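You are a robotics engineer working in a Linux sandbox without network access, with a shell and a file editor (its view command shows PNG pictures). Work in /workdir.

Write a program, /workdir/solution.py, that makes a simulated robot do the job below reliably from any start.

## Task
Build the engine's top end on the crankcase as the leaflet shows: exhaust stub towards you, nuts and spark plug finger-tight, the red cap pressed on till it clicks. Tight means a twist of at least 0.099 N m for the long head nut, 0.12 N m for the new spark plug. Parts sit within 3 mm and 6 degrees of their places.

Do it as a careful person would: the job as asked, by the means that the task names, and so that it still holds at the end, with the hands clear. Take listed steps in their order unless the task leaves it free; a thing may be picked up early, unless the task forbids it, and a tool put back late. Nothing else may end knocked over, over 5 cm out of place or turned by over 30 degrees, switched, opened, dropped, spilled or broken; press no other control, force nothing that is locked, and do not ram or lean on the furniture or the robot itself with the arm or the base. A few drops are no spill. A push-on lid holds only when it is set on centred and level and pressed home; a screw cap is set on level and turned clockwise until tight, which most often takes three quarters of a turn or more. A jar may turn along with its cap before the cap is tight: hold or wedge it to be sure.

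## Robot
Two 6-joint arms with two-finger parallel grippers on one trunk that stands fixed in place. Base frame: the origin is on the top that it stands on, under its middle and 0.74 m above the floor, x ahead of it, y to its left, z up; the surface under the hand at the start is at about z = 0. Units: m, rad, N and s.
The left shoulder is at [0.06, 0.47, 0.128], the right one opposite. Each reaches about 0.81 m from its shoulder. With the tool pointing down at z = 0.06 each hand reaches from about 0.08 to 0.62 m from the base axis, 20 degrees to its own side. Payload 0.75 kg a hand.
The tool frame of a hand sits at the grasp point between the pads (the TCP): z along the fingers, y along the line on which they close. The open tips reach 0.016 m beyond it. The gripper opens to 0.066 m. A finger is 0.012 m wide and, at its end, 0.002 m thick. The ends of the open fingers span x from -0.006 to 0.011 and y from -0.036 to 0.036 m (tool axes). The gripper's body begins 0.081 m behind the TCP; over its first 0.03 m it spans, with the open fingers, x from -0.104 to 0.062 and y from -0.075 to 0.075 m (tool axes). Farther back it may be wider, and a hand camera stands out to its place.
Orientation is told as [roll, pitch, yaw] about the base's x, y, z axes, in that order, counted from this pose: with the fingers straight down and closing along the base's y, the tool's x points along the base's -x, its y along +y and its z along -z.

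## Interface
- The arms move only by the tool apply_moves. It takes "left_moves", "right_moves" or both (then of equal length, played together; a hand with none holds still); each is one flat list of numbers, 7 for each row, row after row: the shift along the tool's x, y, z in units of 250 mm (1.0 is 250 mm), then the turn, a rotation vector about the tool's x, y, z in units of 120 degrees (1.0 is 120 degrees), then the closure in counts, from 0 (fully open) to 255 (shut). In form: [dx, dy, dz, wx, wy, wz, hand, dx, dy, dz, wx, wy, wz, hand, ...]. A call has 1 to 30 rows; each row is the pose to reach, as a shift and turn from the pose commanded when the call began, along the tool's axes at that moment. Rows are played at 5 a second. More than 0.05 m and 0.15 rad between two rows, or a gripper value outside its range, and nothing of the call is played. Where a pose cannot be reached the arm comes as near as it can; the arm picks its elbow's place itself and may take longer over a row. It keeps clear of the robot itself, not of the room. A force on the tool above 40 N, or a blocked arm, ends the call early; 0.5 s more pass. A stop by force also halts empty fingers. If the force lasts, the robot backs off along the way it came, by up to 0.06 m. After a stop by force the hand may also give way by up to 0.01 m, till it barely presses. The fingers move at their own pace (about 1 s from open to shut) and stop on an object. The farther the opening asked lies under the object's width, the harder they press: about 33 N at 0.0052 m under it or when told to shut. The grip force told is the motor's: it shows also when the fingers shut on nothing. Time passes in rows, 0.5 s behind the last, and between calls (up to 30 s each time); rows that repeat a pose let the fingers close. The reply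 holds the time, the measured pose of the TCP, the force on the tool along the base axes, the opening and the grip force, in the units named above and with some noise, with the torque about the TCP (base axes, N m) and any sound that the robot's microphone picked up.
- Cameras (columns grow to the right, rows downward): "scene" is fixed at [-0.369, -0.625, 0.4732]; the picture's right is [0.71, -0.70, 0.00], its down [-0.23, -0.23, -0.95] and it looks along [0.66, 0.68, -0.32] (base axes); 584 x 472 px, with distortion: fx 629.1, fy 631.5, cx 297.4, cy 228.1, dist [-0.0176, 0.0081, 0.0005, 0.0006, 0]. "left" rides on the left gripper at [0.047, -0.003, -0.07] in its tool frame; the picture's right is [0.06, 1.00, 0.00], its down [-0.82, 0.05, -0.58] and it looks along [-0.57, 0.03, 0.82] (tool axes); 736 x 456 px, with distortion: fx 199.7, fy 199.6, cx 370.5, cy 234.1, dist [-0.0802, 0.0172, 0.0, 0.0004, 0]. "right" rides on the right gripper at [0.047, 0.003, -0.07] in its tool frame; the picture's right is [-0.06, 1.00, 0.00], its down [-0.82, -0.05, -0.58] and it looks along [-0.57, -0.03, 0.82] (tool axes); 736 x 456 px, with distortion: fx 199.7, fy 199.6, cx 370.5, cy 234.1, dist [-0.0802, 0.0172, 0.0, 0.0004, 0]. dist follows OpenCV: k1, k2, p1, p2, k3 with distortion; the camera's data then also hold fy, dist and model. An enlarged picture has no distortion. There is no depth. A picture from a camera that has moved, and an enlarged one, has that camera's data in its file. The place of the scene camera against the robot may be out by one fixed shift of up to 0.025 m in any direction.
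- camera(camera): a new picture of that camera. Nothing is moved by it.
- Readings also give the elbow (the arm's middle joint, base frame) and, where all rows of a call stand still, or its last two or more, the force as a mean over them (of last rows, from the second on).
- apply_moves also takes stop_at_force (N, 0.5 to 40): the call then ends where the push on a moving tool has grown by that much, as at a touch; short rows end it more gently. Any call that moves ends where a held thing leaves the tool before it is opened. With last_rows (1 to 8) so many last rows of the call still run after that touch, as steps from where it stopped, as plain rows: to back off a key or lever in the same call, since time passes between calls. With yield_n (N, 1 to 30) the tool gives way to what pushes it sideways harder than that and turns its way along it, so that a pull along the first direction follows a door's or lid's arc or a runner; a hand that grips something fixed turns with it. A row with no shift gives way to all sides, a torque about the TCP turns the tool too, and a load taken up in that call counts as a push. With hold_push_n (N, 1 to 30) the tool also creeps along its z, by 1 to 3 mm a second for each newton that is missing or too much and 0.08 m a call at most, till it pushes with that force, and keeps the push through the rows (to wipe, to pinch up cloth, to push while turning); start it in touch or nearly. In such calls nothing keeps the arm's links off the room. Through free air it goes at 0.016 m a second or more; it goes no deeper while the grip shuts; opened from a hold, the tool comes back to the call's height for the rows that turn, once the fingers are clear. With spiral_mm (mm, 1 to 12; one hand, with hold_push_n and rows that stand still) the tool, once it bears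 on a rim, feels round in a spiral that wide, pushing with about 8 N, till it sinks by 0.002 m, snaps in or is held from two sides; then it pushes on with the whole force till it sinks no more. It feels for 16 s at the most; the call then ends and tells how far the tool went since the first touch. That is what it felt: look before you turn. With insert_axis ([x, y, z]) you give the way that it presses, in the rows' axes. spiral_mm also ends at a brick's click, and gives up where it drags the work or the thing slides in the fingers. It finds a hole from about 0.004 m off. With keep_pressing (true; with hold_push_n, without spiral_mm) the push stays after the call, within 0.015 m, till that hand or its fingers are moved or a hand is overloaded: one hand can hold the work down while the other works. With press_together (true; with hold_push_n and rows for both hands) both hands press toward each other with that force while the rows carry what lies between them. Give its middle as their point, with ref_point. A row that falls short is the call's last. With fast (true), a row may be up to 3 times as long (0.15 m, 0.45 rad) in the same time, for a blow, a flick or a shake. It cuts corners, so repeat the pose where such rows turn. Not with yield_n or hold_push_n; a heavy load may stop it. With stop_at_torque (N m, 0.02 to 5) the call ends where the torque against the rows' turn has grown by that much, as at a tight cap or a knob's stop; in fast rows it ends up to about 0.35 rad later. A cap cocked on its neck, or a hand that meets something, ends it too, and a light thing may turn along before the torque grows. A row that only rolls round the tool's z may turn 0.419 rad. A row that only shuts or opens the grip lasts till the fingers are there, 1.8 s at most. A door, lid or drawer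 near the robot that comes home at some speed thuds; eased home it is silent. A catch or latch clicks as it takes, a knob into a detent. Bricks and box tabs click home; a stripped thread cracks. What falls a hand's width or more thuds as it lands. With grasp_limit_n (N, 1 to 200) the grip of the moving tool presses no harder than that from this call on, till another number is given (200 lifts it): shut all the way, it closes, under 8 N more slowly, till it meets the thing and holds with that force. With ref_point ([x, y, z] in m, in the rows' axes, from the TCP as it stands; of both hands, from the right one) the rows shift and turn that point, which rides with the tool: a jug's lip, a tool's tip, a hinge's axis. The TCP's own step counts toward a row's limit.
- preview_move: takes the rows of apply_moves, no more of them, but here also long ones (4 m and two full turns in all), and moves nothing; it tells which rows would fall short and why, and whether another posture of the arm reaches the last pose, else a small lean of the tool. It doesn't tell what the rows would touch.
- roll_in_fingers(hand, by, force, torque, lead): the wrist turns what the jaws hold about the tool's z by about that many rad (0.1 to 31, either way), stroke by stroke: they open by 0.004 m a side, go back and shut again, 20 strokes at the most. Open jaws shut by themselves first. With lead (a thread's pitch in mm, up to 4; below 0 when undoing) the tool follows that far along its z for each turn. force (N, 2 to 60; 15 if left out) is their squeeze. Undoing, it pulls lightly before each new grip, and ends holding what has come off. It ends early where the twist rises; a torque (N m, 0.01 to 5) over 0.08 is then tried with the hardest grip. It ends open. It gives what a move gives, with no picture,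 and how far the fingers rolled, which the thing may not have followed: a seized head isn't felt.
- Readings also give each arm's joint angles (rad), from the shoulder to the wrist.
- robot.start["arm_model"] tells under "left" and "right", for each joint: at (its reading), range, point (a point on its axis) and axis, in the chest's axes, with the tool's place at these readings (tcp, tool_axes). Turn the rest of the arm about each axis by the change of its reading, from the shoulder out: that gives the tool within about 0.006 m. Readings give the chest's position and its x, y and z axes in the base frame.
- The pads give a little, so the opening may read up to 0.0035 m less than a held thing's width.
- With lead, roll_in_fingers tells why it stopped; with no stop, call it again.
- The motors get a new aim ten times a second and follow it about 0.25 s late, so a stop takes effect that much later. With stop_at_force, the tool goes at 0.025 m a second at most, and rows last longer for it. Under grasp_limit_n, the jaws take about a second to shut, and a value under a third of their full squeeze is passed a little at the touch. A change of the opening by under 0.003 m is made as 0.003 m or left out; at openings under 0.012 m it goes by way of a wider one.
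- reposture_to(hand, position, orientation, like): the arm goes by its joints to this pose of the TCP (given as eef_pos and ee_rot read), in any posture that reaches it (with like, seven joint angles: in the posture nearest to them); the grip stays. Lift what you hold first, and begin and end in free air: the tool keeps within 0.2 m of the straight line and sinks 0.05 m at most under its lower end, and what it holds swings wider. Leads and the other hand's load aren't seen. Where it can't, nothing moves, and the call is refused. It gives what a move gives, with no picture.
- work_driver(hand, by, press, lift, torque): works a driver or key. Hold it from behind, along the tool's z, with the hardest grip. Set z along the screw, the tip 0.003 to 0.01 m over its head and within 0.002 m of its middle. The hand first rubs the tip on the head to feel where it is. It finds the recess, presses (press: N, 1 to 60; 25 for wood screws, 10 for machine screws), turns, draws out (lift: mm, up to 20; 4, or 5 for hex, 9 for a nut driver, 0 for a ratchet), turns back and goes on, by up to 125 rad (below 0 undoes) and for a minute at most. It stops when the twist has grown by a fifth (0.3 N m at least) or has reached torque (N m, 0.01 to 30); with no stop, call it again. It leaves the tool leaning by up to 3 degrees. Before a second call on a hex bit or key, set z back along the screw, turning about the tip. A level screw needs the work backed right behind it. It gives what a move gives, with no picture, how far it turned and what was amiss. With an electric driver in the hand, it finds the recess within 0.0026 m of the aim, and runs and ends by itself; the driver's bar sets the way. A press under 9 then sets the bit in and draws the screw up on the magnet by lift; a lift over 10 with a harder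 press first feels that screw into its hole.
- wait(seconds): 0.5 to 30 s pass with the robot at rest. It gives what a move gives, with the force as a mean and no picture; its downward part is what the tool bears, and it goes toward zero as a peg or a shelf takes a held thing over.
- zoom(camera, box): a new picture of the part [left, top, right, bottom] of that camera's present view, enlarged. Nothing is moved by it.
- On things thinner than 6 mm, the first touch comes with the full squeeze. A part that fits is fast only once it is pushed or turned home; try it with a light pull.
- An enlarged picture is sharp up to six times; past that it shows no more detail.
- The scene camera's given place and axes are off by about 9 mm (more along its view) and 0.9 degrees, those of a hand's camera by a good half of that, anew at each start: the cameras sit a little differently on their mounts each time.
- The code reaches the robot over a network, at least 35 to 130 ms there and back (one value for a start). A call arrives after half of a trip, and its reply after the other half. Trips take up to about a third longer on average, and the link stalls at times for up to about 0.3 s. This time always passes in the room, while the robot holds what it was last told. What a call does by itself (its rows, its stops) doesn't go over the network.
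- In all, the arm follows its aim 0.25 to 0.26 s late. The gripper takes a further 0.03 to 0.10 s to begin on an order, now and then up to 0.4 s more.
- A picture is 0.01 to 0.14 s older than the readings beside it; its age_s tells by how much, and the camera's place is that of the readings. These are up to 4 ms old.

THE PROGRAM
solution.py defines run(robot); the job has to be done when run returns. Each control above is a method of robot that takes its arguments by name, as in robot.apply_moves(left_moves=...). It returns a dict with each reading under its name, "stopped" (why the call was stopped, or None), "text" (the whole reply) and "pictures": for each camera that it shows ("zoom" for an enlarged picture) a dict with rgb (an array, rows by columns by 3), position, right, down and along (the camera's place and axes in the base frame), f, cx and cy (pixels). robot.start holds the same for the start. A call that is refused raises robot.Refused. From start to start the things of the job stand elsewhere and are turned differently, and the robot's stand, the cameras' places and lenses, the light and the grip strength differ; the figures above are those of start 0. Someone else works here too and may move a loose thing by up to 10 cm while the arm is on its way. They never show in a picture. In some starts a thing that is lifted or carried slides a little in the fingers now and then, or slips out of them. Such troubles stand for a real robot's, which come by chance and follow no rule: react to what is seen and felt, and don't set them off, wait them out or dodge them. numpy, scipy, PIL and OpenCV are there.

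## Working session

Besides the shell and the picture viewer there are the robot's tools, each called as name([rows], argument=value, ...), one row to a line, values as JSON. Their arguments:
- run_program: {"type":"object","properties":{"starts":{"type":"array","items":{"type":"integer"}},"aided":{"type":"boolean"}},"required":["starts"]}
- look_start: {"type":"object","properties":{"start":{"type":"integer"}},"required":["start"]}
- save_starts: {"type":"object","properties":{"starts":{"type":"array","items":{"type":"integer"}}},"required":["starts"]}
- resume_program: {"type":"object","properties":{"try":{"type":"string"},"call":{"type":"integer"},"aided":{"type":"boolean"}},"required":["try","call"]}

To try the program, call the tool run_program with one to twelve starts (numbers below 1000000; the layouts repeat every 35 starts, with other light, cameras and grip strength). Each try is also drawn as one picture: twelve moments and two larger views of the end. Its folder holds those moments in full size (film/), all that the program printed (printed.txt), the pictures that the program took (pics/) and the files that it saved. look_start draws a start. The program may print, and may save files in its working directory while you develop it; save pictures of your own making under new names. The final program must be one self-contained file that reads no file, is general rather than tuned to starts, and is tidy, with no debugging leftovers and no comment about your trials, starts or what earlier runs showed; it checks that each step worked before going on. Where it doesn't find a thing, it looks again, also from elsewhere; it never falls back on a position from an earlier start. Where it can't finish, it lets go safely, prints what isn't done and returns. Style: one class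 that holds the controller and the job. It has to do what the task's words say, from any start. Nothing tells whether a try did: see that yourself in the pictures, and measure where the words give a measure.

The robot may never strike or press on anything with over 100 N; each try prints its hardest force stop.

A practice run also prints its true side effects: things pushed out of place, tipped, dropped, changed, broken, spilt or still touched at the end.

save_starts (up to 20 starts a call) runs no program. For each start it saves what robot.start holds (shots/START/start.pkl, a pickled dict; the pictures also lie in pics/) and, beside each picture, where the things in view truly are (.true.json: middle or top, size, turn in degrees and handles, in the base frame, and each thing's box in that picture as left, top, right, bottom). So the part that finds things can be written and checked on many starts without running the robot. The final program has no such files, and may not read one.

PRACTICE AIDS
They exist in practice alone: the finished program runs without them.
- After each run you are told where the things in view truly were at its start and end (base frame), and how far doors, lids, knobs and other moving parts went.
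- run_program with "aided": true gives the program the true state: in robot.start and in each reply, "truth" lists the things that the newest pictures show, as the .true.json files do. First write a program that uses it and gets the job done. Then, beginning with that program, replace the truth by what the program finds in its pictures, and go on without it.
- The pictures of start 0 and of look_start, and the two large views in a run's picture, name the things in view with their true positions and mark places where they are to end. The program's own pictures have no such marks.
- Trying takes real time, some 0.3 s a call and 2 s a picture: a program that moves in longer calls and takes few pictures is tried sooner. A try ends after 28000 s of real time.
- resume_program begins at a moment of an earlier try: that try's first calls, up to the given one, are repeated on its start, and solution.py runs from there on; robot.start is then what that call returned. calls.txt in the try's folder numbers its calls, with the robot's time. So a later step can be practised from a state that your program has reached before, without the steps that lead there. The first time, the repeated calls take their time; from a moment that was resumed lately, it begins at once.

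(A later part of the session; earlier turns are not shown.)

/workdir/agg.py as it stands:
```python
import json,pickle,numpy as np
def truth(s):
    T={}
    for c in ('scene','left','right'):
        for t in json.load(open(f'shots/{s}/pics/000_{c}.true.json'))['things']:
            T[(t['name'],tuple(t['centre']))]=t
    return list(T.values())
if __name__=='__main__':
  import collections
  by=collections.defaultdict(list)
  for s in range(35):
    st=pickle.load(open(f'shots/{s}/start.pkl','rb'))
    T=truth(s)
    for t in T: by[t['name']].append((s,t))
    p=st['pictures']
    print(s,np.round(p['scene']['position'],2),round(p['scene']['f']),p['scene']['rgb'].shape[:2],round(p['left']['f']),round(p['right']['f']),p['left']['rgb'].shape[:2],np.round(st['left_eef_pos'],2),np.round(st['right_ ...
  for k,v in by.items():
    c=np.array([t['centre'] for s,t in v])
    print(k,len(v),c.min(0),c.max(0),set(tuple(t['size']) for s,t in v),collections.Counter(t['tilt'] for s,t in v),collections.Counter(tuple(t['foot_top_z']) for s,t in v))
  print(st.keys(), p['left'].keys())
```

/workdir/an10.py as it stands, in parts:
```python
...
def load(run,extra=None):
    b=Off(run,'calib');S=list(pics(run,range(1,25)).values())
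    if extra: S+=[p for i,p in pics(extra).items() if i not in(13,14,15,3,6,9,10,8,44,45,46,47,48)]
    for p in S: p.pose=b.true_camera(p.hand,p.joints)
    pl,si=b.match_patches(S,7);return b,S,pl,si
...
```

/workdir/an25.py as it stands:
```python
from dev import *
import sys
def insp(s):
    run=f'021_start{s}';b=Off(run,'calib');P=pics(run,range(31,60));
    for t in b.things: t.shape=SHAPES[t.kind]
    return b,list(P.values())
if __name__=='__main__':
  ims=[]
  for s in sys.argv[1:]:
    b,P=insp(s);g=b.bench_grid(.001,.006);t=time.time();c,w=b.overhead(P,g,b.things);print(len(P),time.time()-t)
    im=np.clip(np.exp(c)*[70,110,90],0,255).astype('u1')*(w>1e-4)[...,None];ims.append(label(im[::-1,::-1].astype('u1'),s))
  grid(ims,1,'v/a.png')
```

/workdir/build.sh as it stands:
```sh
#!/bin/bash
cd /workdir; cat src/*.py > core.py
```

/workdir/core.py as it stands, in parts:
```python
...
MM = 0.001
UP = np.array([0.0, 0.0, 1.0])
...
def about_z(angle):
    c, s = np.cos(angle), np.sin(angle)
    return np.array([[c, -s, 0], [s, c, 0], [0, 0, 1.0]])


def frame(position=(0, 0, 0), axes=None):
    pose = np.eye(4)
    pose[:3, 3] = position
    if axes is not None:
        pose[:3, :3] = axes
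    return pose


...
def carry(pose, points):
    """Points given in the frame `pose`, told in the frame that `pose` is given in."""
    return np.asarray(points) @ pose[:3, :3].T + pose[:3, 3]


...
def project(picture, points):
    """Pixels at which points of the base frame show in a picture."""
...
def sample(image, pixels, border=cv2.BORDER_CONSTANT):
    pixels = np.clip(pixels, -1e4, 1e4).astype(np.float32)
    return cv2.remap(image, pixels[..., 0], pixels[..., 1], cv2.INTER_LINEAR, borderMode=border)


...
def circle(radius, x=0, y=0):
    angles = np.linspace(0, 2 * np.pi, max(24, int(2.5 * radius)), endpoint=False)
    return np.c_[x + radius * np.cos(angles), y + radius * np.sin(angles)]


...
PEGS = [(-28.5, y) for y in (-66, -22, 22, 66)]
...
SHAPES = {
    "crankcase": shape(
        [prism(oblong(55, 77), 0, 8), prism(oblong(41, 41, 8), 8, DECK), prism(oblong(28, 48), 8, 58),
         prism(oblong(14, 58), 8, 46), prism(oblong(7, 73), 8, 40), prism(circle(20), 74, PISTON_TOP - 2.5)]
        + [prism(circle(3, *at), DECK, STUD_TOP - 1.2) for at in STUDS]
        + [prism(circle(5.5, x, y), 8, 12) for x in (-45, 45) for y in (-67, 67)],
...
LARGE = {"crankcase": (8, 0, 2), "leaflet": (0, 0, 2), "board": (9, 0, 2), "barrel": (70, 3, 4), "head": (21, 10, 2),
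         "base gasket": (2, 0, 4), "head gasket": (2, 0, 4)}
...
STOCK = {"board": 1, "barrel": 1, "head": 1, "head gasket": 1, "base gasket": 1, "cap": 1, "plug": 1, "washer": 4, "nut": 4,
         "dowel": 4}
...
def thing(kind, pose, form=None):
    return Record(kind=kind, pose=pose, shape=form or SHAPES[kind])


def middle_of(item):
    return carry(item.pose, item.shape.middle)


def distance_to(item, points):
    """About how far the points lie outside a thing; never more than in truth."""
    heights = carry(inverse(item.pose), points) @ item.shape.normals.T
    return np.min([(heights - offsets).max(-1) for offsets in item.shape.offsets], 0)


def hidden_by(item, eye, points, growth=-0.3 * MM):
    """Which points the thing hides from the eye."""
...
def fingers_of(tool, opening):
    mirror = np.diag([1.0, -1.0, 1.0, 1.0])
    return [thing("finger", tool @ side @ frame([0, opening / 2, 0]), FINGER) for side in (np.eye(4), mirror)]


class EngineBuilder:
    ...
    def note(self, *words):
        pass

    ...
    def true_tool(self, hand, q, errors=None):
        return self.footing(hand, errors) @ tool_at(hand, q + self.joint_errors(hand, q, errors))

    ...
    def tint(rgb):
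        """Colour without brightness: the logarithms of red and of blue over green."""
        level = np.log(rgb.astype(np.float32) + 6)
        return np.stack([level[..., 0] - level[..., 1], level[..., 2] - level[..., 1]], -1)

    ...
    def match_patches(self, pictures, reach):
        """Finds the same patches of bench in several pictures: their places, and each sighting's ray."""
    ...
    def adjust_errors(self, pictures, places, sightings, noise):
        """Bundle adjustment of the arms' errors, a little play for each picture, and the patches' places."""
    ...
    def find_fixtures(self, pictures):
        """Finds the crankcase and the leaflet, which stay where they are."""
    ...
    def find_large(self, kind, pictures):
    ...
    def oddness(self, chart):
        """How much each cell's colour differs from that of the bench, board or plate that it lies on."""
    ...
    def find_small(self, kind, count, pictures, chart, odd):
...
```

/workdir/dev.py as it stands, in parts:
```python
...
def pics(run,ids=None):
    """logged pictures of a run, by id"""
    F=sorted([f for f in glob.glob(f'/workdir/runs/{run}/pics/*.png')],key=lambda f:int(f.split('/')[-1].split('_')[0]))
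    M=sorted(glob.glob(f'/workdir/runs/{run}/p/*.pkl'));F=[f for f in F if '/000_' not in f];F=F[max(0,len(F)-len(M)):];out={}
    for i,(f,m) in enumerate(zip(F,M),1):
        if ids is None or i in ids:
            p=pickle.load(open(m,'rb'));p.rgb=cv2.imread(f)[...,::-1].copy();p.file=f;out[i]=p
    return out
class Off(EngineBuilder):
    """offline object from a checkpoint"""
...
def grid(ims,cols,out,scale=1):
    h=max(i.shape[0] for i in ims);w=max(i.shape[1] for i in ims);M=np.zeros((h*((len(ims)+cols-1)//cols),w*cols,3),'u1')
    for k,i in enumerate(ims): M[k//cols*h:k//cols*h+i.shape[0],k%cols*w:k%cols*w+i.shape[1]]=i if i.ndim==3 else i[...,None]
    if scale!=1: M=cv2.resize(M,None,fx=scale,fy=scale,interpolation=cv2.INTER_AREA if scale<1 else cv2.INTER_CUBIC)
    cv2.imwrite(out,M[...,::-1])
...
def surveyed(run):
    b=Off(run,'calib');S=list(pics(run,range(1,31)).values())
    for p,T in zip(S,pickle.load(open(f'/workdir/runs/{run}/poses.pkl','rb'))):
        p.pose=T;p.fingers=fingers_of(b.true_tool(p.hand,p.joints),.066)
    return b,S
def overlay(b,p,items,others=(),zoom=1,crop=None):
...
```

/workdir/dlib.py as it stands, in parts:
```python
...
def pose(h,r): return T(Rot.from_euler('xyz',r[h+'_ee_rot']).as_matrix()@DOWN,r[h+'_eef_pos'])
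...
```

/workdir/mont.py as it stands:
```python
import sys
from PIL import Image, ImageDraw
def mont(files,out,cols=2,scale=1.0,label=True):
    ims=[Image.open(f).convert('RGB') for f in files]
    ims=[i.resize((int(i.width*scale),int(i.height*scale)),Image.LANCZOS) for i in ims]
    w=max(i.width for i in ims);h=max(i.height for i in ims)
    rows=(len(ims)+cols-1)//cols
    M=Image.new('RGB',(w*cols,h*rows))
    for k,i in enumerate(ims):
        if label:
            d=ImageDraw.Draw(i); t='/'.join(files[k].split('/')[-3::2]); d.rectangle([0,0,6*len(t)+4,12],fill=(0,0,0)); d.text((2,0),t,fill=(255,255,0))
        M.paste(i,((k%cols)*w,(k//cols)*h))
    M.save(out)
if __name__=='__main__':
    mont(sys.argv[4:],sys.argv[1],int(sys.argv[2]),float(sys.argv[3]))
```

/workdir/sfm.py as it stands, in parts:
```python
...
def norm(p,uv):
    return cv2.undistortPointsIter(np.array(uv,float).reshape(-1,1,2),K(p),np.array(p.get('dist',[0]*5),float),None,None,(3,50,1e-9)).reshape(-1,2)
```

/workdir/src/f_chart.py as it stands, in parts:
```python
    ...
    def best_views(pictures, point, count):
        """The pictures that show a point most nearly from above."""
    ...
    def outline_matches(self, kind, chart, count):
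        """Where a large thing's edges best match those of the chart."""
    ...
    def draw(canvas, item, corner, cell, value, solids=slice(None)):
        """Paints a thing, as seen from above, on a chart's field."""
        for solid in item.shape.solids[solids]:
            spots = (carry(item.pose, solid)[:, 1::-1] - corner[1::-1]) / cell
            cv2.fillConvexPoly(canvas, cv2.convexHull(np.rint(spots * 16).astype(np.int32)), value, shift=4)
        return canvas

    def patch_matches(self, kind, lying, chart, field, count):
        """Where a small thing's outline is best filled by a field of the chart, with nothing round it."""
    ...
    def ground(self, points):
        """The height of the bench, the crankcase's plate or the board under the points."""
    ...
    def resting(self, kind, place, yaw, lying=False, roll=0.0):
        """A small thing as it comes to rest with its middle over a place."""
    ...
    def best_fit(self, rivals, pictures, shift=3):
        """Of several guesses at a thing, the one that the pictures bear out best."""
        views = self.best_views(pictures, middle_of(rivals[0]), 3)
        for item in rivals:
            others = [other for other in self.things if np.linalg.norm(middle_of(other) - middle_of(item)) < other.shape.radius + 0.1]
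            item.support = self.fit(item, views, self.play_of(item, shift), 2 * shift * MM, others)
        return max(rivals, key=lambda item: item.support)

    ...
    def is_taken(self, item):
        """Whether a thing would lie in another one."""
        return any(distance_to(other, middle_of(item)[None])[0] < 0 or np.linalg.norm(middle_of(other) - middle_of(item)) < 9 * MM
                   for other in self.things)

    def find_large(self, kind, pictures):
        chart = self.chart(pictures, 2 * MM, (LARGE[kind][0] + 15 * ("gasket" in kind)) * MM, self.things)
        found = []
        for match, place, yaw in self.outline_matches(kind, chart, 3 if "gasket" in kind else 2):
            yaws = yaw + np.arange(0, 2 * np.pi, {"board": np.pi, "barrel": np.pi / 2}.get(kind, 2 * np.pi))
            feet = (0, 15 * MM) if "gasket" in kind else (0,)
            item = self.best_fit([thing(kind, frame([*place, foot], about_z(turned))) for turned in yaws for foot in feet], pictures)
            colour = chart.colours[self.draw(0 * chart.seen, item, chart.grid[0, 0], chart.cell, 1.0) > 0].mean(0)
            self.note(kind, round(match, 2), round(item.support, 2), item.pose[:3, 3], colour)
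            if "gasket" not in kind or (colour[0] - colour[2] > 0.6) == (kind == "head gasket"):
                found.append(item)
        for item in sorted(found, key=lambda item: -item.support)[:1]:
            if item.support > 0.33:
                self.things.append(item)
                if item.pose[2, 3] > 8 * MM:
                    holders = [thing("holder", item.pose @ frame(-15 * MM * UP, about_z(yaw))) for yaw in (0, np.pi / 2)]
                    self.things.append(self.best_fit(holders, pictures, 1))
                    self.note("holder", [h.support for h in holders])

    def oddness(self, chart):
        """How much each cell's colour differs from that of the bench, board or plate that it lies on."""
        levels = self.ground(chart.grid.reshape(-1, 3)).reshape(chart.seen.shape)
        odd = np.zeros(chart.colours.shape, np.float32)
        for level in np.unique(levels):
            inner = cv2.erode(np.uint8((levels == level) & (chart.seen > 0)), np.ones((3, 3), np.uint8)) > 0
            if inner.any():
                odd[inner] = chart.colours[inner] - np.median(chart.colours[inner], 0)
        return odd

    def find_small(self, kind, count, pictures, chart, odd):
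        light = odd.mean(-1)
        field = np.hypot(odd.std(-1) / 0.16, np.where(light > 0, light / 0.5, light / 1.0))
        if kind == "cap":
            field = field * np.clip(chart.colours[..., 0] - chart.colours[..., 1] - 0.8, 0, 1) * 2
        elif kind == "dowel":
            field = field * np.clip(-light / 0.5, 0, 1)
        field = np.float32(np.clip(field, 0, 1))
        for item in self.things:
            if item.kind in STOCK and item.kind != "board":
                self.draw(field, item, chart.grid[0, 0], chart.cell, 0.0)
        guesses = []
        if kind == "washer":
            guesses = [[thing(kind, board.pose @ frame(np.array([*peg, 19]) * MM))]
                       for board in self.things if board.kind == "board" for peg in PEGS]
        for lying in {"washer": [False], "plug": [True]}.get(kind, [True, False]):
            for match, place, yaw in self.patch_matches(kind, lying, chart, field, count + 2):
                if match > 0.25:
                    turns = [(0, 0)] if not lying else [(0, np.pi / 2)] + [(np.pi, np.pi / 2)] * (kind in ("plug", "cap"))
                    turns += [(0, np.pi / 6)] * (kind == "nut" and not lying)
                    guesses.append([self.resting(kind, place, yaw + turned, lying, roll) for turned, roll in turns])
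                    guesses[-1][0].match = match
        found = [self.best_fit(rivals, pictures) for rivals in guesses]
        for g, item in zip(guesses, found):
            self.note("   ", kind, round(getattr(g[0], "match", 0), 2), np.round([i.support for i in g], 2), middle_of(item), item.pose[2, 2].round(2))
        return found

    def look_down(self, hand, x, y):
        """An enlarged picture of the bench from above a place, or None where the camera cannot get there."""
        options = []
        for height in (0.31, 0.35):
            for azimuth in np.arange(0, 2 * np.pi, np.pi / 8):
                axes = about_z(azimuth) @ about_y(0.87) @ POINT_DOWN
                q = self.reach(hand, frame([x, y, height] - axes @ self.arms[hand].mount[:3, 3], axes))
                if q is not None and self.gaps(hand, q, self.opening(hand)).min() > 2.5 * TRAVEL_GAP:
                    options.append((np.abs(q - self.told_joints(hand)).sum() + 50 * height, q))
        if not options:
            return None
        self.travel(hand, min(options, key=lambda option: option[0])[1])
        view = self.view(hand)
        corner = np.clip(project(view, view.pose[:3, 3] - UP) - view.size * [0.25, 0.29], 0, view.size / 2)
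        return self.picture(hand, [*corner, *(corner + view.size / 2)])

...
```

```bash
cd /workdir && cat > an30.py <<'E'
from an25 import *
for s in sys.argv[1:]:
    b,P=insp(s);_,S=surveyed(f'021_start{s}');A=S+P;b.note=lambda *a:0
    b.adjust_errors(A,*b.match_patches(A,5),.0016);b.things=b.things[:3];b.find_fixtures(A)
    pickle.dump(([p.pose for p in P],b.arms,b.things),open(f'v/adj{s}.pkl','wb'))
E
(python an30.py 1 2 4 5 8 12 & python an30.py 14 22 23 26 29 33; wait); cat >> dev.py <<'E'
def inspected(s):
    run=f'021_start{s}';b=Off(run,'calib');P=list(pics(run,range(31,60)).values());T,b.arms,b.things=pickle.load(open(f'/workdir/v/adj{s}.pkl','rb'))
    for p,t in zip(P,T): p.pose=t;p.fingers=fingers_of(b.true_tool(p.hand,p.joints),.066)
    for t in b.things: t.shape=SHAPES[t.kind]
    b.engine=b.things[-1];return b,P
E
cat > an26.py <<'E'
from dev import *
import agg,sys
for s in sys.argv[1:]:
    b,P=inspected(s);t=time.time();L=[];b.note=lambda *a:L.append(a)
    for k in list(STOCK)[:5]: b.find_large(k,P)
    T={x['name']:x for x in agg.truth(int(s))};yaw=lambda x:np.degrees(np.arctan2(x.pose[1,0],x.pose[0,0]));F={x.kind:x for x in b.things}
    o=[]
    for k,n in (('barrel','black cylinder barrel'),('head','finned cylinder head'),('head gasket','copper head gasket'),('base gasket','grey base gasket')):
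        if k not in F: o.append(k+' MISSING');continue
        m={'barrel':360,'head':180}.get(k,90)
        o.append('%s %.2f %s %.0f'%(k,F[k].support,((middle_of(F[k])-T[n]['centre'])*1e3).round(),(yaw(F[k])-90-T[n]['yaw']+m/2)%m-m/2))
    print(s,'%.0fs'%(time.time()-t),*o,'board %.2f'%F['board'].support,[np.round(a[1],2).tolist() for a in L if a[0]=='holder'])
    pickle.dump(b.things,open(f'v/things{s}.pkl','wb'))
E
(python an26.py 1 2 4 5 8 12 & python an26.py 14 22 23 26 29 33; wait)
```

```text
14 9s barrel 0.43 [0. 1. 0.] -1 head 0.39 [1. 1. 0.] 0 head gasket 0.71 [ 0.  2. -1.] 1 base gasket 0.85 [0. 2. 0.] -0 board 0.77 [[0.7, 0.22], [0.18, 0.69]]
22 9s barrel 0.44 [ 1. -5.  0.] -0 head 0.48 [ 3. -3. -0.] -0 head gasket 0.54 [ 3. -4. -0.] 0 base gasket 0.76 [387. -31. -15.] -12 board 0.76 [[0.66, 0.19]]
23 10s barrel 0.38 [-2. -3.  0.] 0 head 0.50 [-1. -1.  0.] -0 head gasket 0.58 [-1. -3. -1.] -0 base gasket 0.69 [-1. -3. -1.] -1 board 0.75 [[0.22, 0.71], [0.21, 0.71]]
26 9s barrel 0.39 [-1.  3.  0.] 1 head 0.44 [-1.  2. -0.] 0 head gasket 0.52 [-2.  1.  1.] -0 base gasket 0.64 [-2.  2.  1.] 0 board 0.74 [[0.68, 0.19], [0.67, 0.16]]
29 10s barrel 0.49 [-7.  8.  0.] 1 head 0.62 [-1.  2.  0.] 1 head gasket 0.77 [-5.  5. -0.] 1 base gasket 0.88 [-5.  3.  0.] 0 board 0.78 [[0.72, 0.24], [0.19, 0.66]]
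33 10s barrel 0.49 [ 6.  0. -0.] -0 head 0.59 [ 6.  0. -0.] 0 head gasket 0.61 [ 6.  0. -0.] -1 base gasket 0.63 [ 6.  1. -1.] 0 board 0.74 [[0.18, 0.63], [0.65, 0.22]]
1 10s barrel 0.36 [ 2.  0. -0.] 0 head 0.56 [3. 1. 1.] -0 head gasket 0.39 [2. 1. 1.] -0 base gasket 0.48 [ 2.  0. -0.] -0 board 0.74 [[0.2, 0.63], [0.2, 0.66]]
2 10s barrel 0.54 [12. -1.  0.] -0 head 0.70 [12.  0.  0.] 0 head gasket 0.86 [12.  0. -0.] 0 base gasket 0.91 [13. -0. -0.] 0 board 0.82 [[0.28, 0.71], [0.19, 0.65]]
4 10s barrel 0.46 [-1.  3. -1.] 1 head 0.65 [-1.  2. -0.] 0 head gasket 0.75 [-3.  4. -1.] 0 base gasket 0.83 [-2.  3. -1.] 1 board 0.84 [[0.75, 0.17], [0.67, 0.2]]
5 10s barrel 0.46 [ 5. -4.  1.] -1 head 0.59 [ 6. -1. -0.] -1 head gasket 0.68 [ 7. -4.  0.] -1 base gasket 0.76 [ 8. -1. -0.] -1 board 0.72 [[0.23, 0.68], [0.26, 0.66]]
8 10s barrel 0.42 [ 8. 32.  0.] -180 head 0.44 [ 4.  2. -0.] 0 head gasket 0.52 [ 4.  3. -0.] -0 base gasket 0.88 [ 375. -422.  -15.] 14 board 0.77 [[0.71, 0.19]]
12 10s barrel 0.42 [1. 0. 1.] 0 head 0.42 [0. 0. 0.] 0 head gasket 0.54 [-1.  1.  0.] 1 base gasket 0.67 [-0.  0.  1.] 1 board 0.67 [[0.72, 0.22], [0.73, 0.18]]
```

```bash
cd /workdir && python - <<'E'
s=open('src/f_chart.py').read()
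i=s.index('    def find_large');j=s.index('    def oddness')
s=s[:i]+'''    def stub_likeness(self, barrel, pictures):
        """How much the place of the exhaust stub has the colour of the barrel's top."""
        stub = carry(barrel.pose, np.array([(x, y, 45) for x in (-52, -58, -64) for y in (-6, 0, 6)]) * MM)
        top = carry(barrel.pose, np.c_[circle(30), np.full(75, 70)] * MM)
        likeness = [0.0]
        for picture in self.best_views(pictures, stub[4], 4):
            shown = ~hidden_by(thing("barrel", barrel.pose @ frame(axes=about_z(np.pi))), picture.pose[:3, 3], stub)
            if shown.any():
                tints = [self.tint(sample(picture.rgb, project(picture, points)[None]))[0] for points in (stub[shown], top)]
                likeness += [*np.exp(-np.sum((tints[0] - np.median(tints[1], 0)) ** 2, -1) / 0.15 ** 2)]
        return np.mean(likeness)

    def find_large(self, kind, pictures):
        feet = (15 * MM, 0) if "gasket" in kind else (0,)
        chart = self.chart(pictures, 2 * MM, LARGE[kind][0] * MM + feet[0], self.things)
        for match, place, yaw in self.outline_matches(kind, chart, 3):
            yaws = yaw + np.arange(0, 2 * np.pi, {"board": np.pi, "barrel": np.pi / 2}.get(kind, 2 * np.pi))
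            rivals = [thing(kind, frame([*place, foot], about_z(turned))) for turned in yaws for foot in feet]
            if match < 0.3 or self.is_taken(rivals[0]):
                continue
            item = self.best_fit(rivals, pictures)
            if kind == "barrel":
                self.note("stub", [(round(rival.support, 2), round(self.stub_likeness(rival, pictures), 2)) for rival in rivals])
                item = max(rivals, key=lambda rival: rival.support + 0.3 * self.stub_likeness(rival, pictures))
            red, _, blue = chart.colours[self.draw(0 * chart.seen, item, chart.grid[0, 0], chart.cell, 1.0) > 0].mean(0)
            self.note(kind, round(match, 2), round(item.support, 2), item.pose[:3, 3], red - blue)
            if item.support > 0.25 and ("gasket" not in kind or (red - blue > 0.45) == (kind == "head gasket")):
                self.things.append(item)
                if item.pose[2, 3] > 8 * MM:
                    holders = [thing("holder", item.pose @ frame(-15 * MM * UP, about_z(yaw))) for yaw in (0, np.pi / 2)]
                    self.things.append(self.best_fit(holders, pictures, 1))
                return

'''+s[j:]
open('src/f_chart.py','w').write(s)
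E
./build.sh; sed -i "s/\[np.round(a\[1\],2).tolist() for a in L if a\[0\]=='holder'\]/[np.array(a[1]).tolist() for a in L if a[0]=='stub'],[(float(a[1].round(2)),round(float(a[4]),1)) for a in L if a[0]!='stub']/; s/%s %.2f %s %.0f'%(k,F\[k\].support,/%s %s %.0f'%(k[0],/" an26.py; (python an26.py 1 2 4 5 8 12 & python an26.py 14 22 23 26 29 33; wait) | sed 's/0000*[0-9]*//g; s/9999*[0-9]*//g'
```

```text
1 9s b [ 2.  0. -0.] 0 h [3. 1. 1.] -0 h [2. 1. 1.] -0 b [ 2.  0. -0.] -0 board 0.74 [[[0.3, 0.06], [0.34, 0.28], [0.32, 0.18], [0.36, 0.9]]] [(0.77, 0.7), (0.67, 0.1), (0.50, 0.1), (0.66, 0.1), (0.56, 0.9), (0.66, 0.1)]
2 8s b [12. -1.  0.] -0 h [12.  0.  0.] 0 h [12.  0. -0.] 0 b [13. -0. -0.] 0 board 0.82 [[[0.54, 0.96], [0.37, 0.23], [0.52, 0.26], [0.35, 0.2]]] [(0.75, 0.6), (0.72, 0.1), (0.49, 0.1), (0.63, 0.1), (0.58, 0.8), (0.63, 0.1)]
4 8s b [-1.  3. -1.] 1 h [-1.  2. -0.] 0 h [-3.  4. -1.] 0 b [-2.  3. -0.] 1 board 0.84 [[[0.46, 0.94], [0.32, 0.21], [0.45, 0.17], [0.31, 0.18]]] [(0.81, 0.7), (0.70, 0.1), (0.46, 0.1), (0.62, 0.1), (0.61, 0.8), (0.62, 0.1)]
5 8s b [ 5. -4.  1.] -1 h [ 6. -1. -0.] -1 h [ 7. -4.  0.] -1 b [ 8. -1. -0.] -1 board 0.72 [[[0.32, 0.08], [0.45, 0.25], [0.32, 0.16], [0.46, 0.89]]] [(0.76, 0.7), (0.68, 0.1), (0.41, 0.1), (0.67, 0.1), (0.61, 0.8), (0.67, 0.1)]
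8 8s b [4. 2. 0.] 0 h [ 4.  2. -0.] 0 h [ 4.  3. -0.] -0 b [3. 3. 1.] 0 board 0.77 [[[0.41, 0.78], [0.31, 0.14], [0.42, 0.08], [0.33, 0.23]]] [(0.82, 0.7), (0.68, 0.1), (0.46, 0.1), (0.62, 0.1), (0.57, 0.8), (0.62, 0.1)]
12 9s b [1. 0. 1.] 0 h [0. 0. 0.] 0 h [-1.  1.  0.] 1 b [-0.  0.  1.] 1 board 0.67 [[[0.31, 0.22], [0.42, 0.92], [0.31, 0.35], [0.37, 0.32]]] [(0.83, 0.7), (0.70, 0.1), (0.52, 0.1), (0.73, 0.1), (0.56, 0.9), (0.73, 0.1)]
14 8s b [0. 1. 0.] -1 h [1. 1. 0.] 0 h [ 0.  2. -0.] 0 b [0. 2. 0.] -0 board 0.77 [[[0.42, 0.17], [0.32, 0.47], [0.43, 0.77], [0.33, 0.24]]] [(0.85, 0.7), (0.67, 0.1), (0.50, 0.1), (0.62, 0.1), (0.62, 0.8), (0.62, 0.1)]
22 8s b [ 1. -5.  0.] -0 h [ 3. -3. -0.] -0 h [ 3. -4. -0.] 0 b [ 3. -3. -0.] -0 board 0.76 [[[0.34, 0.28], [0.44, 0.94], [0.34, 0.19], [0.41, 0.06]]] [(0.82, 0.7), (0.68, 0.1), (0.52, 0.1), (0.68, 0.1), (0.63, 0.9), (0.68, 0.1)]
23 8s b [-2. -3.  0.] 0 h [-1. -1.  0.] -0 h [-1. -3. -0.] -0 b [-1. -3. -1.] -1 board 0.75 [[[0.28, 0.19], [0.34, 0.19], [0.29, 0.22], [0.38, 0.86]]] [(0.76, 0.6), (0.68, 0.1), (0.5, 0.1), (0.68, 0.0), (0.57, 0.8), (0.68, 0.0)]
26 8s b [-1.  3.  0.] 1 h [-1.  2. -0.] 0 h [-2.  1.  1.] -0 b [-2.  2.  1.] 0 board 0.74 [[[0.35, 0.25], [0.32, 0.15], [0.39, 0.94], [0.3, 0.09]]] [(0.81, 0.7), (0.68, 0.1), (0.49, 0.1), (0.6, 0.1), (0.62, 0.8), (0.6, 0.1)]
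29 8s b [-7.  8.  0.] 1 h [-1.  2.  0.] 1 h [-5.  5. -0.] 1 b [-5.  3.  0.] 0 board 0.78 [[[0.34, 0.14], [0.49, 0.0], [0.36, 0.1], [0.49, 0.91]]] [(0.8, 0.7), (0.6, 0.0), (0.51, 0.1), (0.66, 0.1), (0.57, 0.8), (0.66, 0.1)]
33 9s b [ 6.  0. -0.] -0 h [ 6.  0. -0.] 0 h [ 6.  0. -0.] -1 b [ 6.  1. -1.] 0 board 0.74 [[[0.33, 0.06], [0.44, 0.21], [0.33, 0.28], [0.49, 0.93]]] [(0.81, 0.7), (0.70, 0.1), (0.5, 0.1), (0.67, 0.1), (0.58, 0.8), (0.67, 0.1)]
```

```bash
cd /workdir && cat > an31.py <<'E'
from dev import *
import agg,sys
N={'cap':'red plug cap','plug':'new spark plug','washer':'thick washer','nut':'long head nut','dowel':'hollow dowel'}
for s in sys.argv[1:]:
    b,P=inspected(s);t=time.time();b.things=pickle.load(open(f'v/things{s}.pkl','rb'));b.note=lambda *a:0;T=agg.truth(int(s))
    for x in b.things: x.shape=SHAPES[x.kind]
    off=[middle_of(x) for x in b.things if x.kind=='head'][0]-[x['centre'] for x in T if 'cylinder head' in x['name']][0]
    ch=b.chart(P,.001,.009,[x for x in b.things if x.kind!='board']);odd=b.oddness(ch);o=[]
    for k in list(STOCK)[5:]:
        F=sorted(b.find_small(k,STOCK[k],P,ch,odd),key=lambda i:-i.support);n=0;r=[]
        for it in F:
            if b.is_taken(it): r.append('(%.2f)'%it.support);continue
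            d=[np.linalg.norm(middle_of(it)-off-x['centre'])*1e3 for x in T if x['name']==N[k]]
            r.append('%s%.2f%s:%s'%('' if n<STOCK[k] else 'x',it.support,'|' if it.pose[2,2]>.7 else '-','%.0f'%min(d) if d and min(d)<20 else '?'))
            if n<STOCK[k]: b.things.append(it);n+=1
        o.append(k+' '+' '.join([x for x in r if x[0]!='('][:STOCK[k]+2]))
    print(s,'%.0fs'%(time.time()-t),' / '.join(o))
    ims=[]
    for it in b.things:
        if it.kind in N and it.kind!='washer':
            im=overlay(b,b.best_views(P,middle_of(it),1)[0],[it],b.things,zoom=4,crop=150);ims.append(im[:150,:150])
    grid(ims,10,f'v/s{s}.png')
E
(python an31.py 1 2 4 5 8 12 & python an31.py 14 22 23 26 29 33; wait); python mont.py v/a.png 1 1 v/s{1,2,4,8,12,14,26,29}.png
```

```text
1 5s cap 0.71-:? x0.38|:? x0.29|:? / plug 0.47-:? x0.38-:? / washer 0.00|:? / nut 0.78|:? 0.56-:2 0.31|:? 0.22|:? x0.21|:? x0.20|:? / dowel 0.44-:? 0.43|:1 0.38|:1 0.22-:?
2 5s cap 0.60-:? x0.27|:? / plug 0.44-:1 x0.00-:? / washer  / nut 0.33|:? 0.30|:? 0.30|:? 0.28|:? x0.16|:? x0.15-:? / dowel 0.54|:1 0.49|:2 0.45|:? 0.35|:? x0.34-:? x0.29|:?
4 5s cap 0.68-:1 x0.30|:? x0.30-:? / plug 0.00-:? / washer 0.39|:? / nut 0.74-:2 0.63-:3 0.32|:? 0.28|:? x0.26|:? x0.22|:? / dowel 0.55|:3 0.52|:2 0.51|:? 0.51|:? x0.40-:?
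14 4s cap 0.64-:? x0.41|:? x0.34|:? / plug 0.23-:? x0.00-:? x0.00-:? / washer  / nut 0.48-:0 0.36|:? 0.29|:? 0.27|:? x0.25|:? x0.24|:? / dowel 0.48-:4 0.46|:0 0.43|:1 0.43|:1 x0.25|:? x0.09-:?
22 5s cap 0.64-:? x0.31|:? x0.27|:? / plug 0.47-:? x0.27-:? / washer 0.32|:? / nut 0.48-:3 0.47-:1 0.37-:2 0.26|:? x0.24|:? x0.22-:? / dowel 0.42-:4 0.42|:1 0.33|:? 0.23|:? x0.21-:? x0.00-:?
23 5s cap 0.48-:? x0.36|:? x0.34|:? / plug 0.46-:? / washer 0.35|:? 0.24|:? / nut 0.50-:4 0.41|:6 0.25|:? 0.25|:? x0.24|:? x0.22|:? / dowel 0.45|:2 0.45|:1 0.38|:2 0.35|:3 x0.31-:? x0.25|:?
26 4s cap 0.71-:? x0.30|:? x0.29|:? / plug  / washer  / nut 0.51-:3 0.40|:? 0.28|:? 0.25|:? x0.22|:? / dowel 0.63|:? 0.54|:2 0.51|:2 0.44|:1
29 5s cap 0.68-:? x0.36|:? x0.31|:? / plug 0.52-:? x0.00-:? x0.00-:? / washer 0.28|:? / nut 0.61-:2 0.35|:? 0.29|:? 0.26|:? x0.24|:? x0.00-:? / dowel 0.56|:2 0.56|:3 0.55|:5 0.33|:? x0.32-:? x0.31|:?
33 5s cap 0.76-:? x0.33|:? x0.33|:? / plug 0.53-:? x0.27-:? / washer 0.38|:? / nut 0.27|:? 0.26|:? 0.25|:? 0.23|:? x0.20|:? x0.20-:? / dowel 0.70|:? 0.60|:1 0.58|:0 0.48|:0 x0.38-:? x0.34|:?Traceback (most recent call last):
  File "/workdir/an31.py", line 21, in <module>
    im=overlay(b,b.best_views(P,middle_of(it),1)[0],[it],b.things,zoom=4,crop=150);ims.append(im[:150,:150])
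                 ~~~~~~~~~~~~~~~~~~~~~~~~~~~~~~~^^^
IndexError: list index out of range
Traceback (most recent call last):
  File "/workdir/mont.py", line 15, in <module>
    mont(sys.argv[4:],sys.argv[1],int(sys.argv[2]),float(sys.argv[3]))
    ~~~~^^^^^^^^^^^^^^^^^^^^^^^^^^^^^^^^^^^^^^^^^^^^^^^^^^^^^^^^^^^^^^
  File "/workdir/mont.py", line 4, in mont
    ims=[Image.open(f).convert('RGB') for f in files]
         ~~~~~~~~~~^^^
FileNotFoundError: [Errno 2] No such file or directory: 'v/s4.png'
```

View /workdir/v/a.png

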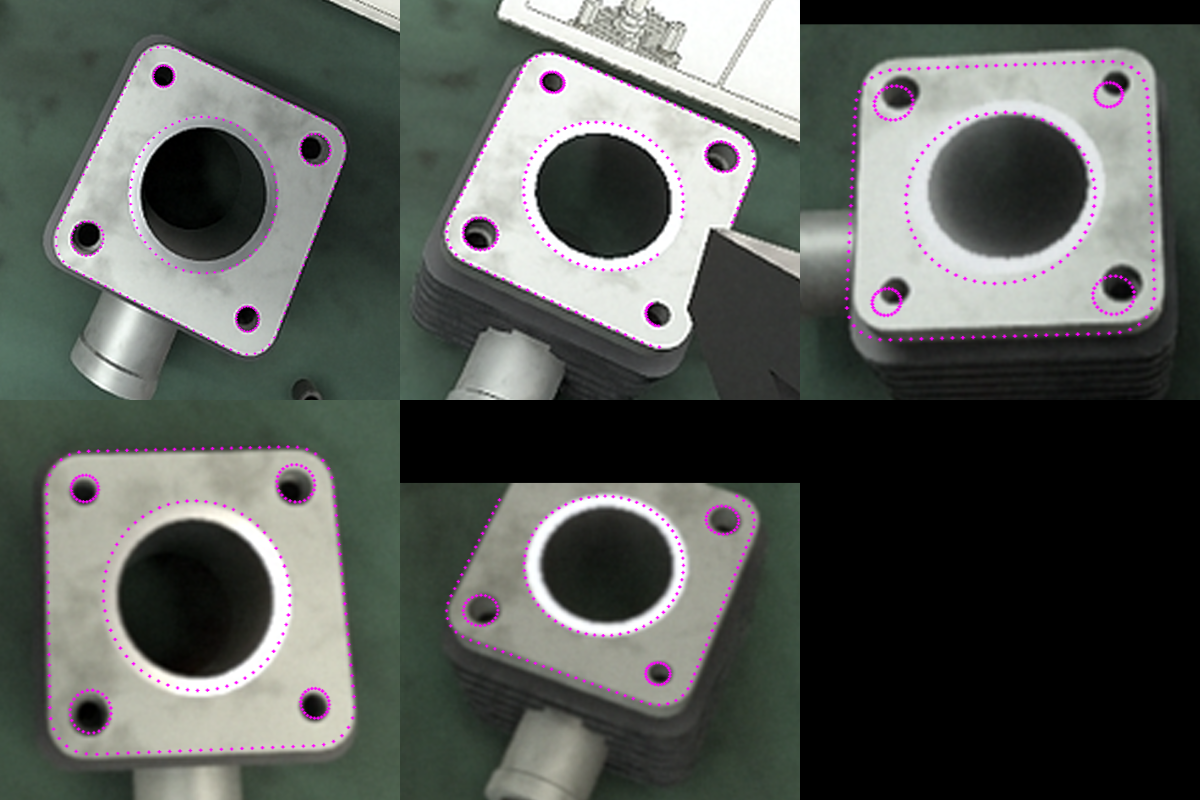

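```bash
cd /workdir && cat > an32.py <<'E'
from dev import *
import agg,sys
s=sys.argv[1]
b,P=inspected(s);b.things=pickle.load(open(f'v/things{s}.pkl','rb'))
ch=b.chart(P,.001,.009,[x for x in b.things if x.kind!='board']);odd=b.oddness(ch)
for k in sys.argv[2:]: b.find_small(k,STOCK[k],P,ch,odd)
light=odd.mean(-1);field = np.hypot(odd.std(-1) / 0.16, np.where(light > 0, light / 0.5, light / 1.0))
grid([(np.clip(field,0,1)*255).astype('u1')[::-1,::-1]],1,'v/a.png')
E
python an32.py 26 plug nut
```

```text
    plug 0.53 [0. 0.] [0.555 0.04  0.011] -0.17
    plug 0.52 [0.27 0.33] [0.0961 0.0783 0.0115] -0.23
    plug 0.51 [0. 0.] [0.544 0.05  0.011] -0.17
    nut 0.82 [0.14] [0.3973 0.5255 0.0064] -0.0
    nut 0.72 [0.23] [0.2849 0.5246 0.0065] 0.0
    nut 0.7 [0.13] [0.4134 0.5261 0.0065] 0.0
    nut 0.67 [0.51] [ 0.0988 -0.0721  0.0065] 0.0
    nut 0.57 [0.35] [0.1091 0.0872 0.0067] -0.01
    nut 0.57 [0.] [0.588  0.134  0.0065] 0.0
    nut 0.72 [0.18 0.22] [0.3916 0.5327 0.0124] 1.0
    nut 0.68 [0.4  0.27] [0.4177 0.5353 0.0121] 1.0
    nut 0.68 [0.28 0.19] [0.2967 0.5337 0.0121] 1.0
    nut 0.66 [0.25 0.17] [0.2768 0.5189 0.012 ] 1.0
    nut 0.59 [0.27 0.26] [0.4124 0.0181 0.0209] 1.0
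    nut 0.57 [0. 0.] [0.593 0.135 0.012] 1.0
```

View /workdir/v/a.png

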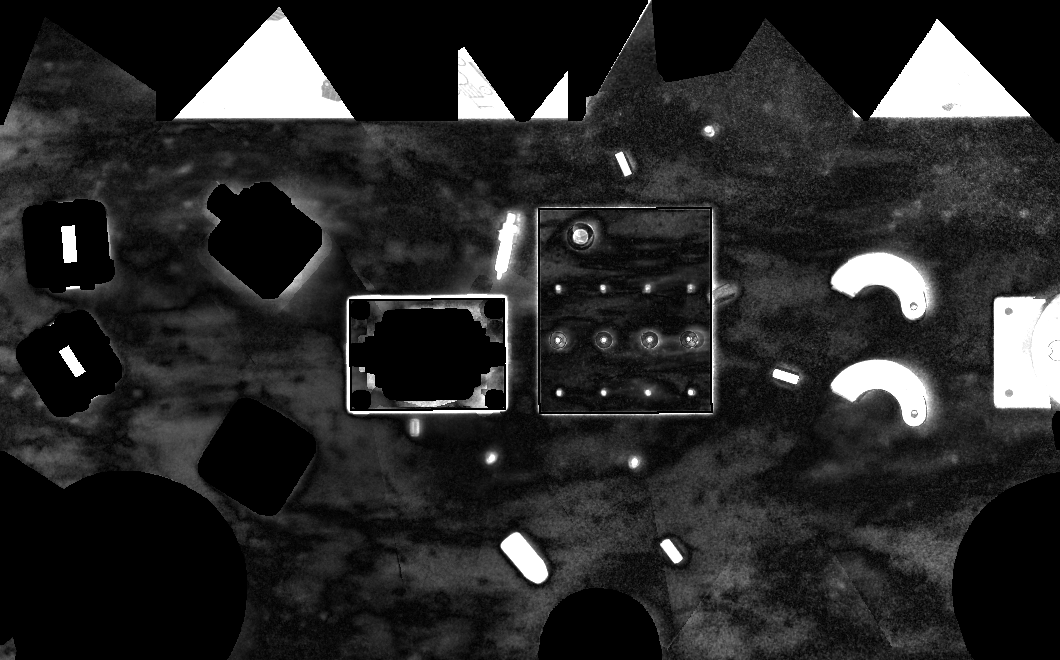

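```bash
cd /workdir && python - <<'E'
s=open('src/f_chart.py').read()
i=s.index('    def oddness');j=s.index('    def look_down')
s=s[:i]+'''    def oddness(self, chart):
        """How much each cell's colour differs from that of the bench, board or plate round it."""
        levels = self.ground(chart.grid.reshape(-1, 3)).reshape(chart.seen.shape)
        odd = np.zeros(chart.colours.shape, np.float32)
        for level in np.unique(levels):
            inner = (cv2.erode(np.uint8(levels == level), np.ones((3, 3) if level else (7, 7), np.uint8)) * chart.seen) > 0
            if inner.any():
                usual = np.median(chart.colours[inner], 0)
                plain = np.float32(inner & ((chart.colours - usual).std(-1) < 0.08))[..., None]
                local = cv2.blur((chart.colours - usual) * plain, (25, 25)) / (cv2.blur(plain, (25, 25))[..., None] + 0.02)
                odd[inner] = (chart.colours - usual - local)[inner]
        return odd

    def find_small(self, kind, count, pictures, chart, odd):
        light = odd.mean(-1)
        field = np.clip(np.hypot(odd.std(-1) / 0.12, np.where(light > 0, light / 0.4, light / 0.8)), 0, 1)
        if kind == "cap":
            field *= np.clip(2 * (chart.colours[..., 0] - chart.colours[..., 1]) - 1.6, 0, 1)
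        elif kind == "dowel":
            field *= np.clip(-light / 0.4, 0, 1)
        known = 0 * chart.seen
        for item in self.things:
            self.draw(known, item, chart.grid[0, 0], chart.cell, 1.0, slice(item.kind in ("crankcase", "board"), None))
        field = np.float32(field * (1 - cv2.dilate(known, np.ones((5, 5)))))
        guesses = [(0.5, [thing(kind, board.pose @ frame(np.array([*peg, 19]) * MM))])
                   for board in self.things if board.kind == "board" and kind == "washer" for peg in PEGS]
        for lying in {"washer": [False], "plug": [True]}.get(kind, [True, False]):
            stances = [(0, np.pi / 2)] + [(np.pi, np.pi / 2)] * (kind in ("plug", "cap")) if lying else [(0, 0)]
            stances += [(0, np.pi / 6)] * (kind == "nut" and not lying)
            guesses += [(match, [self.resting(kind, place, yaw + turned, lying, roll) for turned, roll in stances])
                        for match, place, yaw in self.patch_matches(kind, lying, chart, field, count + 4) if match > 0.2]
        found = []
        for match, rivals in guesses:
            found.append(self.best_fit(rivals, pictures))
            found[-1].merit = found[-1].support + 0.5 * match
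            found[-1].match = match
        return found

'''+s[j:]
s=s.replace('''        return any(distance_to(other, middle_of(item)[None])[0] < 0 or np.linalg.norm(middle_of(other) - middle_of(item)) < 9 * MM
                   for other in self.things)''','''        middle = middle_of(item)
        return any(distance_to(other, middle[None])[0] < (-3 * MM if other.kind == "board" else 3 * MM) for other in self.things)''')
open('src/f_chart.py','w').write(s)
s=open('an31.py').read()
s=s.replace('-i.support','-i.merit').replace("r.append('%s%.2f%s:%s'%('' if n<STOCK[k] else 'x',it.support,","r.append('%s%.0f+%.0f%s%s'%('' if n<STOCK[k] else 'x',it.support*100,it.match*100,").replace("STOCK[k]+2]","STOCK[k]+1]").replace("if it.kind in N and it.kind!='washer':","if it.kind in N and it.kind!='washer' and b.best_views(P,middle_of(it),1):")
open('an31.py','w').write(s)
E
./build.sh;(python an31.py 1 2 4 5 8 12 & python an31.py 14 22 23 26 29 33; wait); python mont.py v/a.png 1 1 v/s{1,2,4,8,12,14,26,29}.png
```

```text
1 6s cap 71+64-? x37+59|? / plug 50+51-? x38+69-? / washer 65+50|2 59+50|2 59+50|2 58+50|2 x29+58|? / nut 57+70-2 56+66-2 52+54-2 42+62-? x0+71-? / dowel 43+54|1 50+39|1 48+34|1 49+26|? x38+48|1
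2 6s cap 60+63-? x27+59|? / plug 43+71-1 x22+48-? / washer 70+50|1 67+50|1 60+50|1 56+50|1 x37+47|? / nut 58+66-1 59+56-1 57+59-1 56+56-1 x34+58-? / dowel 54+69|1 45+81|? 49+69|1 49+65|2 x35+55|?
4 6s cap 68+68-1 x30+61|? / plug 51+65-5 x0+58-? / washer 77+50|3 74+50|3 72+50|3 69+50|2 x35+47|? / nut 74+60-2 66+57-1 62+56-3 61+55-1 x30+57|? / dowel 55+62|3 57+46|? 51+57|? 52+48|2 x33+28|?
5 5s cap 74+69-? x35+67|? / plug 56+67-? x20+60-? / washer 73+50|6 71+50|6 62+50|5 53+50|4 x30+47|? / nut 62+54-7 59+58-7 28+59-? 22+53-? x24+49|6 / dowel 62+54|4 56+62|4 54+52|7 45+53|3 x33+45|?
8 6s cap 67+89-? x48+63|? / plug 53+46-? x26+54-? / washer 79+50|1 74+50|1 73+50|2 73+50|1 x37+51|? / nut 52+54-2 50+53-2 53+47-1 42+54-5 x28+50|? / dowel 49+73|2 53+54|2 42+48|2 47+30|? x30+52|0
12 6s cap 49+84-2 x27+65|? / plug 87+55-? x47+59-2 / washer 33+51|? 29+53|? 23+49|? 21+50|? x18+50|? / nut 51+66-4 53+55-2 30+56-? 28+54|9 x28+51|? / dowel 48+51|? 41+64-? 44+55|? 31+53|? x30+52-?
14 6s cap 64+80-? x41+57|? / plug 33+61-? x23+53-? / washer 81+50|1 74+50|1 72+50|1 72+50|2 x45+46|? / nut 48+64-0 42+60-1 41+57-1 40+55-2 x32+51-? / dowel 46+51|0 43+52|1 43+39|1 40+21|5 x20+42|?
22 6s cap 64+87-? x32+64|? / plug 47+66-? x25+50-? / washer 82+50|2 80+50|2 75+50|2 72+50|2 x37+49|? / nut 48+60-1 48+57-3 37+64-1 37+63-2 x29+52-? / dowel 42+63|1 40+62|2 45+46|2 31+45|? x23+48|?
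23 6s cap 48+81-? x34+58|? / plug 43+56-? x25+41-? / washer 66+50|3 62+50|4 61+50|3 61+50|3 x37+48|? / nut 54+63-2 50+59-4 40+54-? 40+54-4 x37+51-? / dowel 45+56|2 38+68|2 45+52|1 34+53|2 x33+29|?
26 7s cap 71+87-? x30+66|? / plug 51+64-? x0+44-? / washer 82+50|2 72+50|2 68+50|2 49+50|2 x41+43|? / nut 63+55-2 56+54-2 51+62-3 37+46-? x31+55|? / dowel 63+63|? 54+69|2 51+63|2 54+53-? x43+66|1
29 6s cap 68+89-? x36+66|? / plug 52+61-? x0+48-? / washer 77+50|5 70+50|4 69+50|5 61+50|4 x39+44|? / nut 66+54-6 61+58-2 56+63-4 58+56-10 x39+46-? / dowel 53+82|5 56+71|2 57+53|3 55+43|5 x0+22|?
33 7s cap 76+84-? x33+66|? / plug 52+68-? x27+54-? / washer 72+50|2 70+50|2 67+50|1 62+50|2 x40+44|? / nut 72+52-1 67+55-1 62+50-1 59+55-1 x28+60|? / dowel 56+75|1 60+62|1 58+53|0 48+51|0 x31+31|?
```

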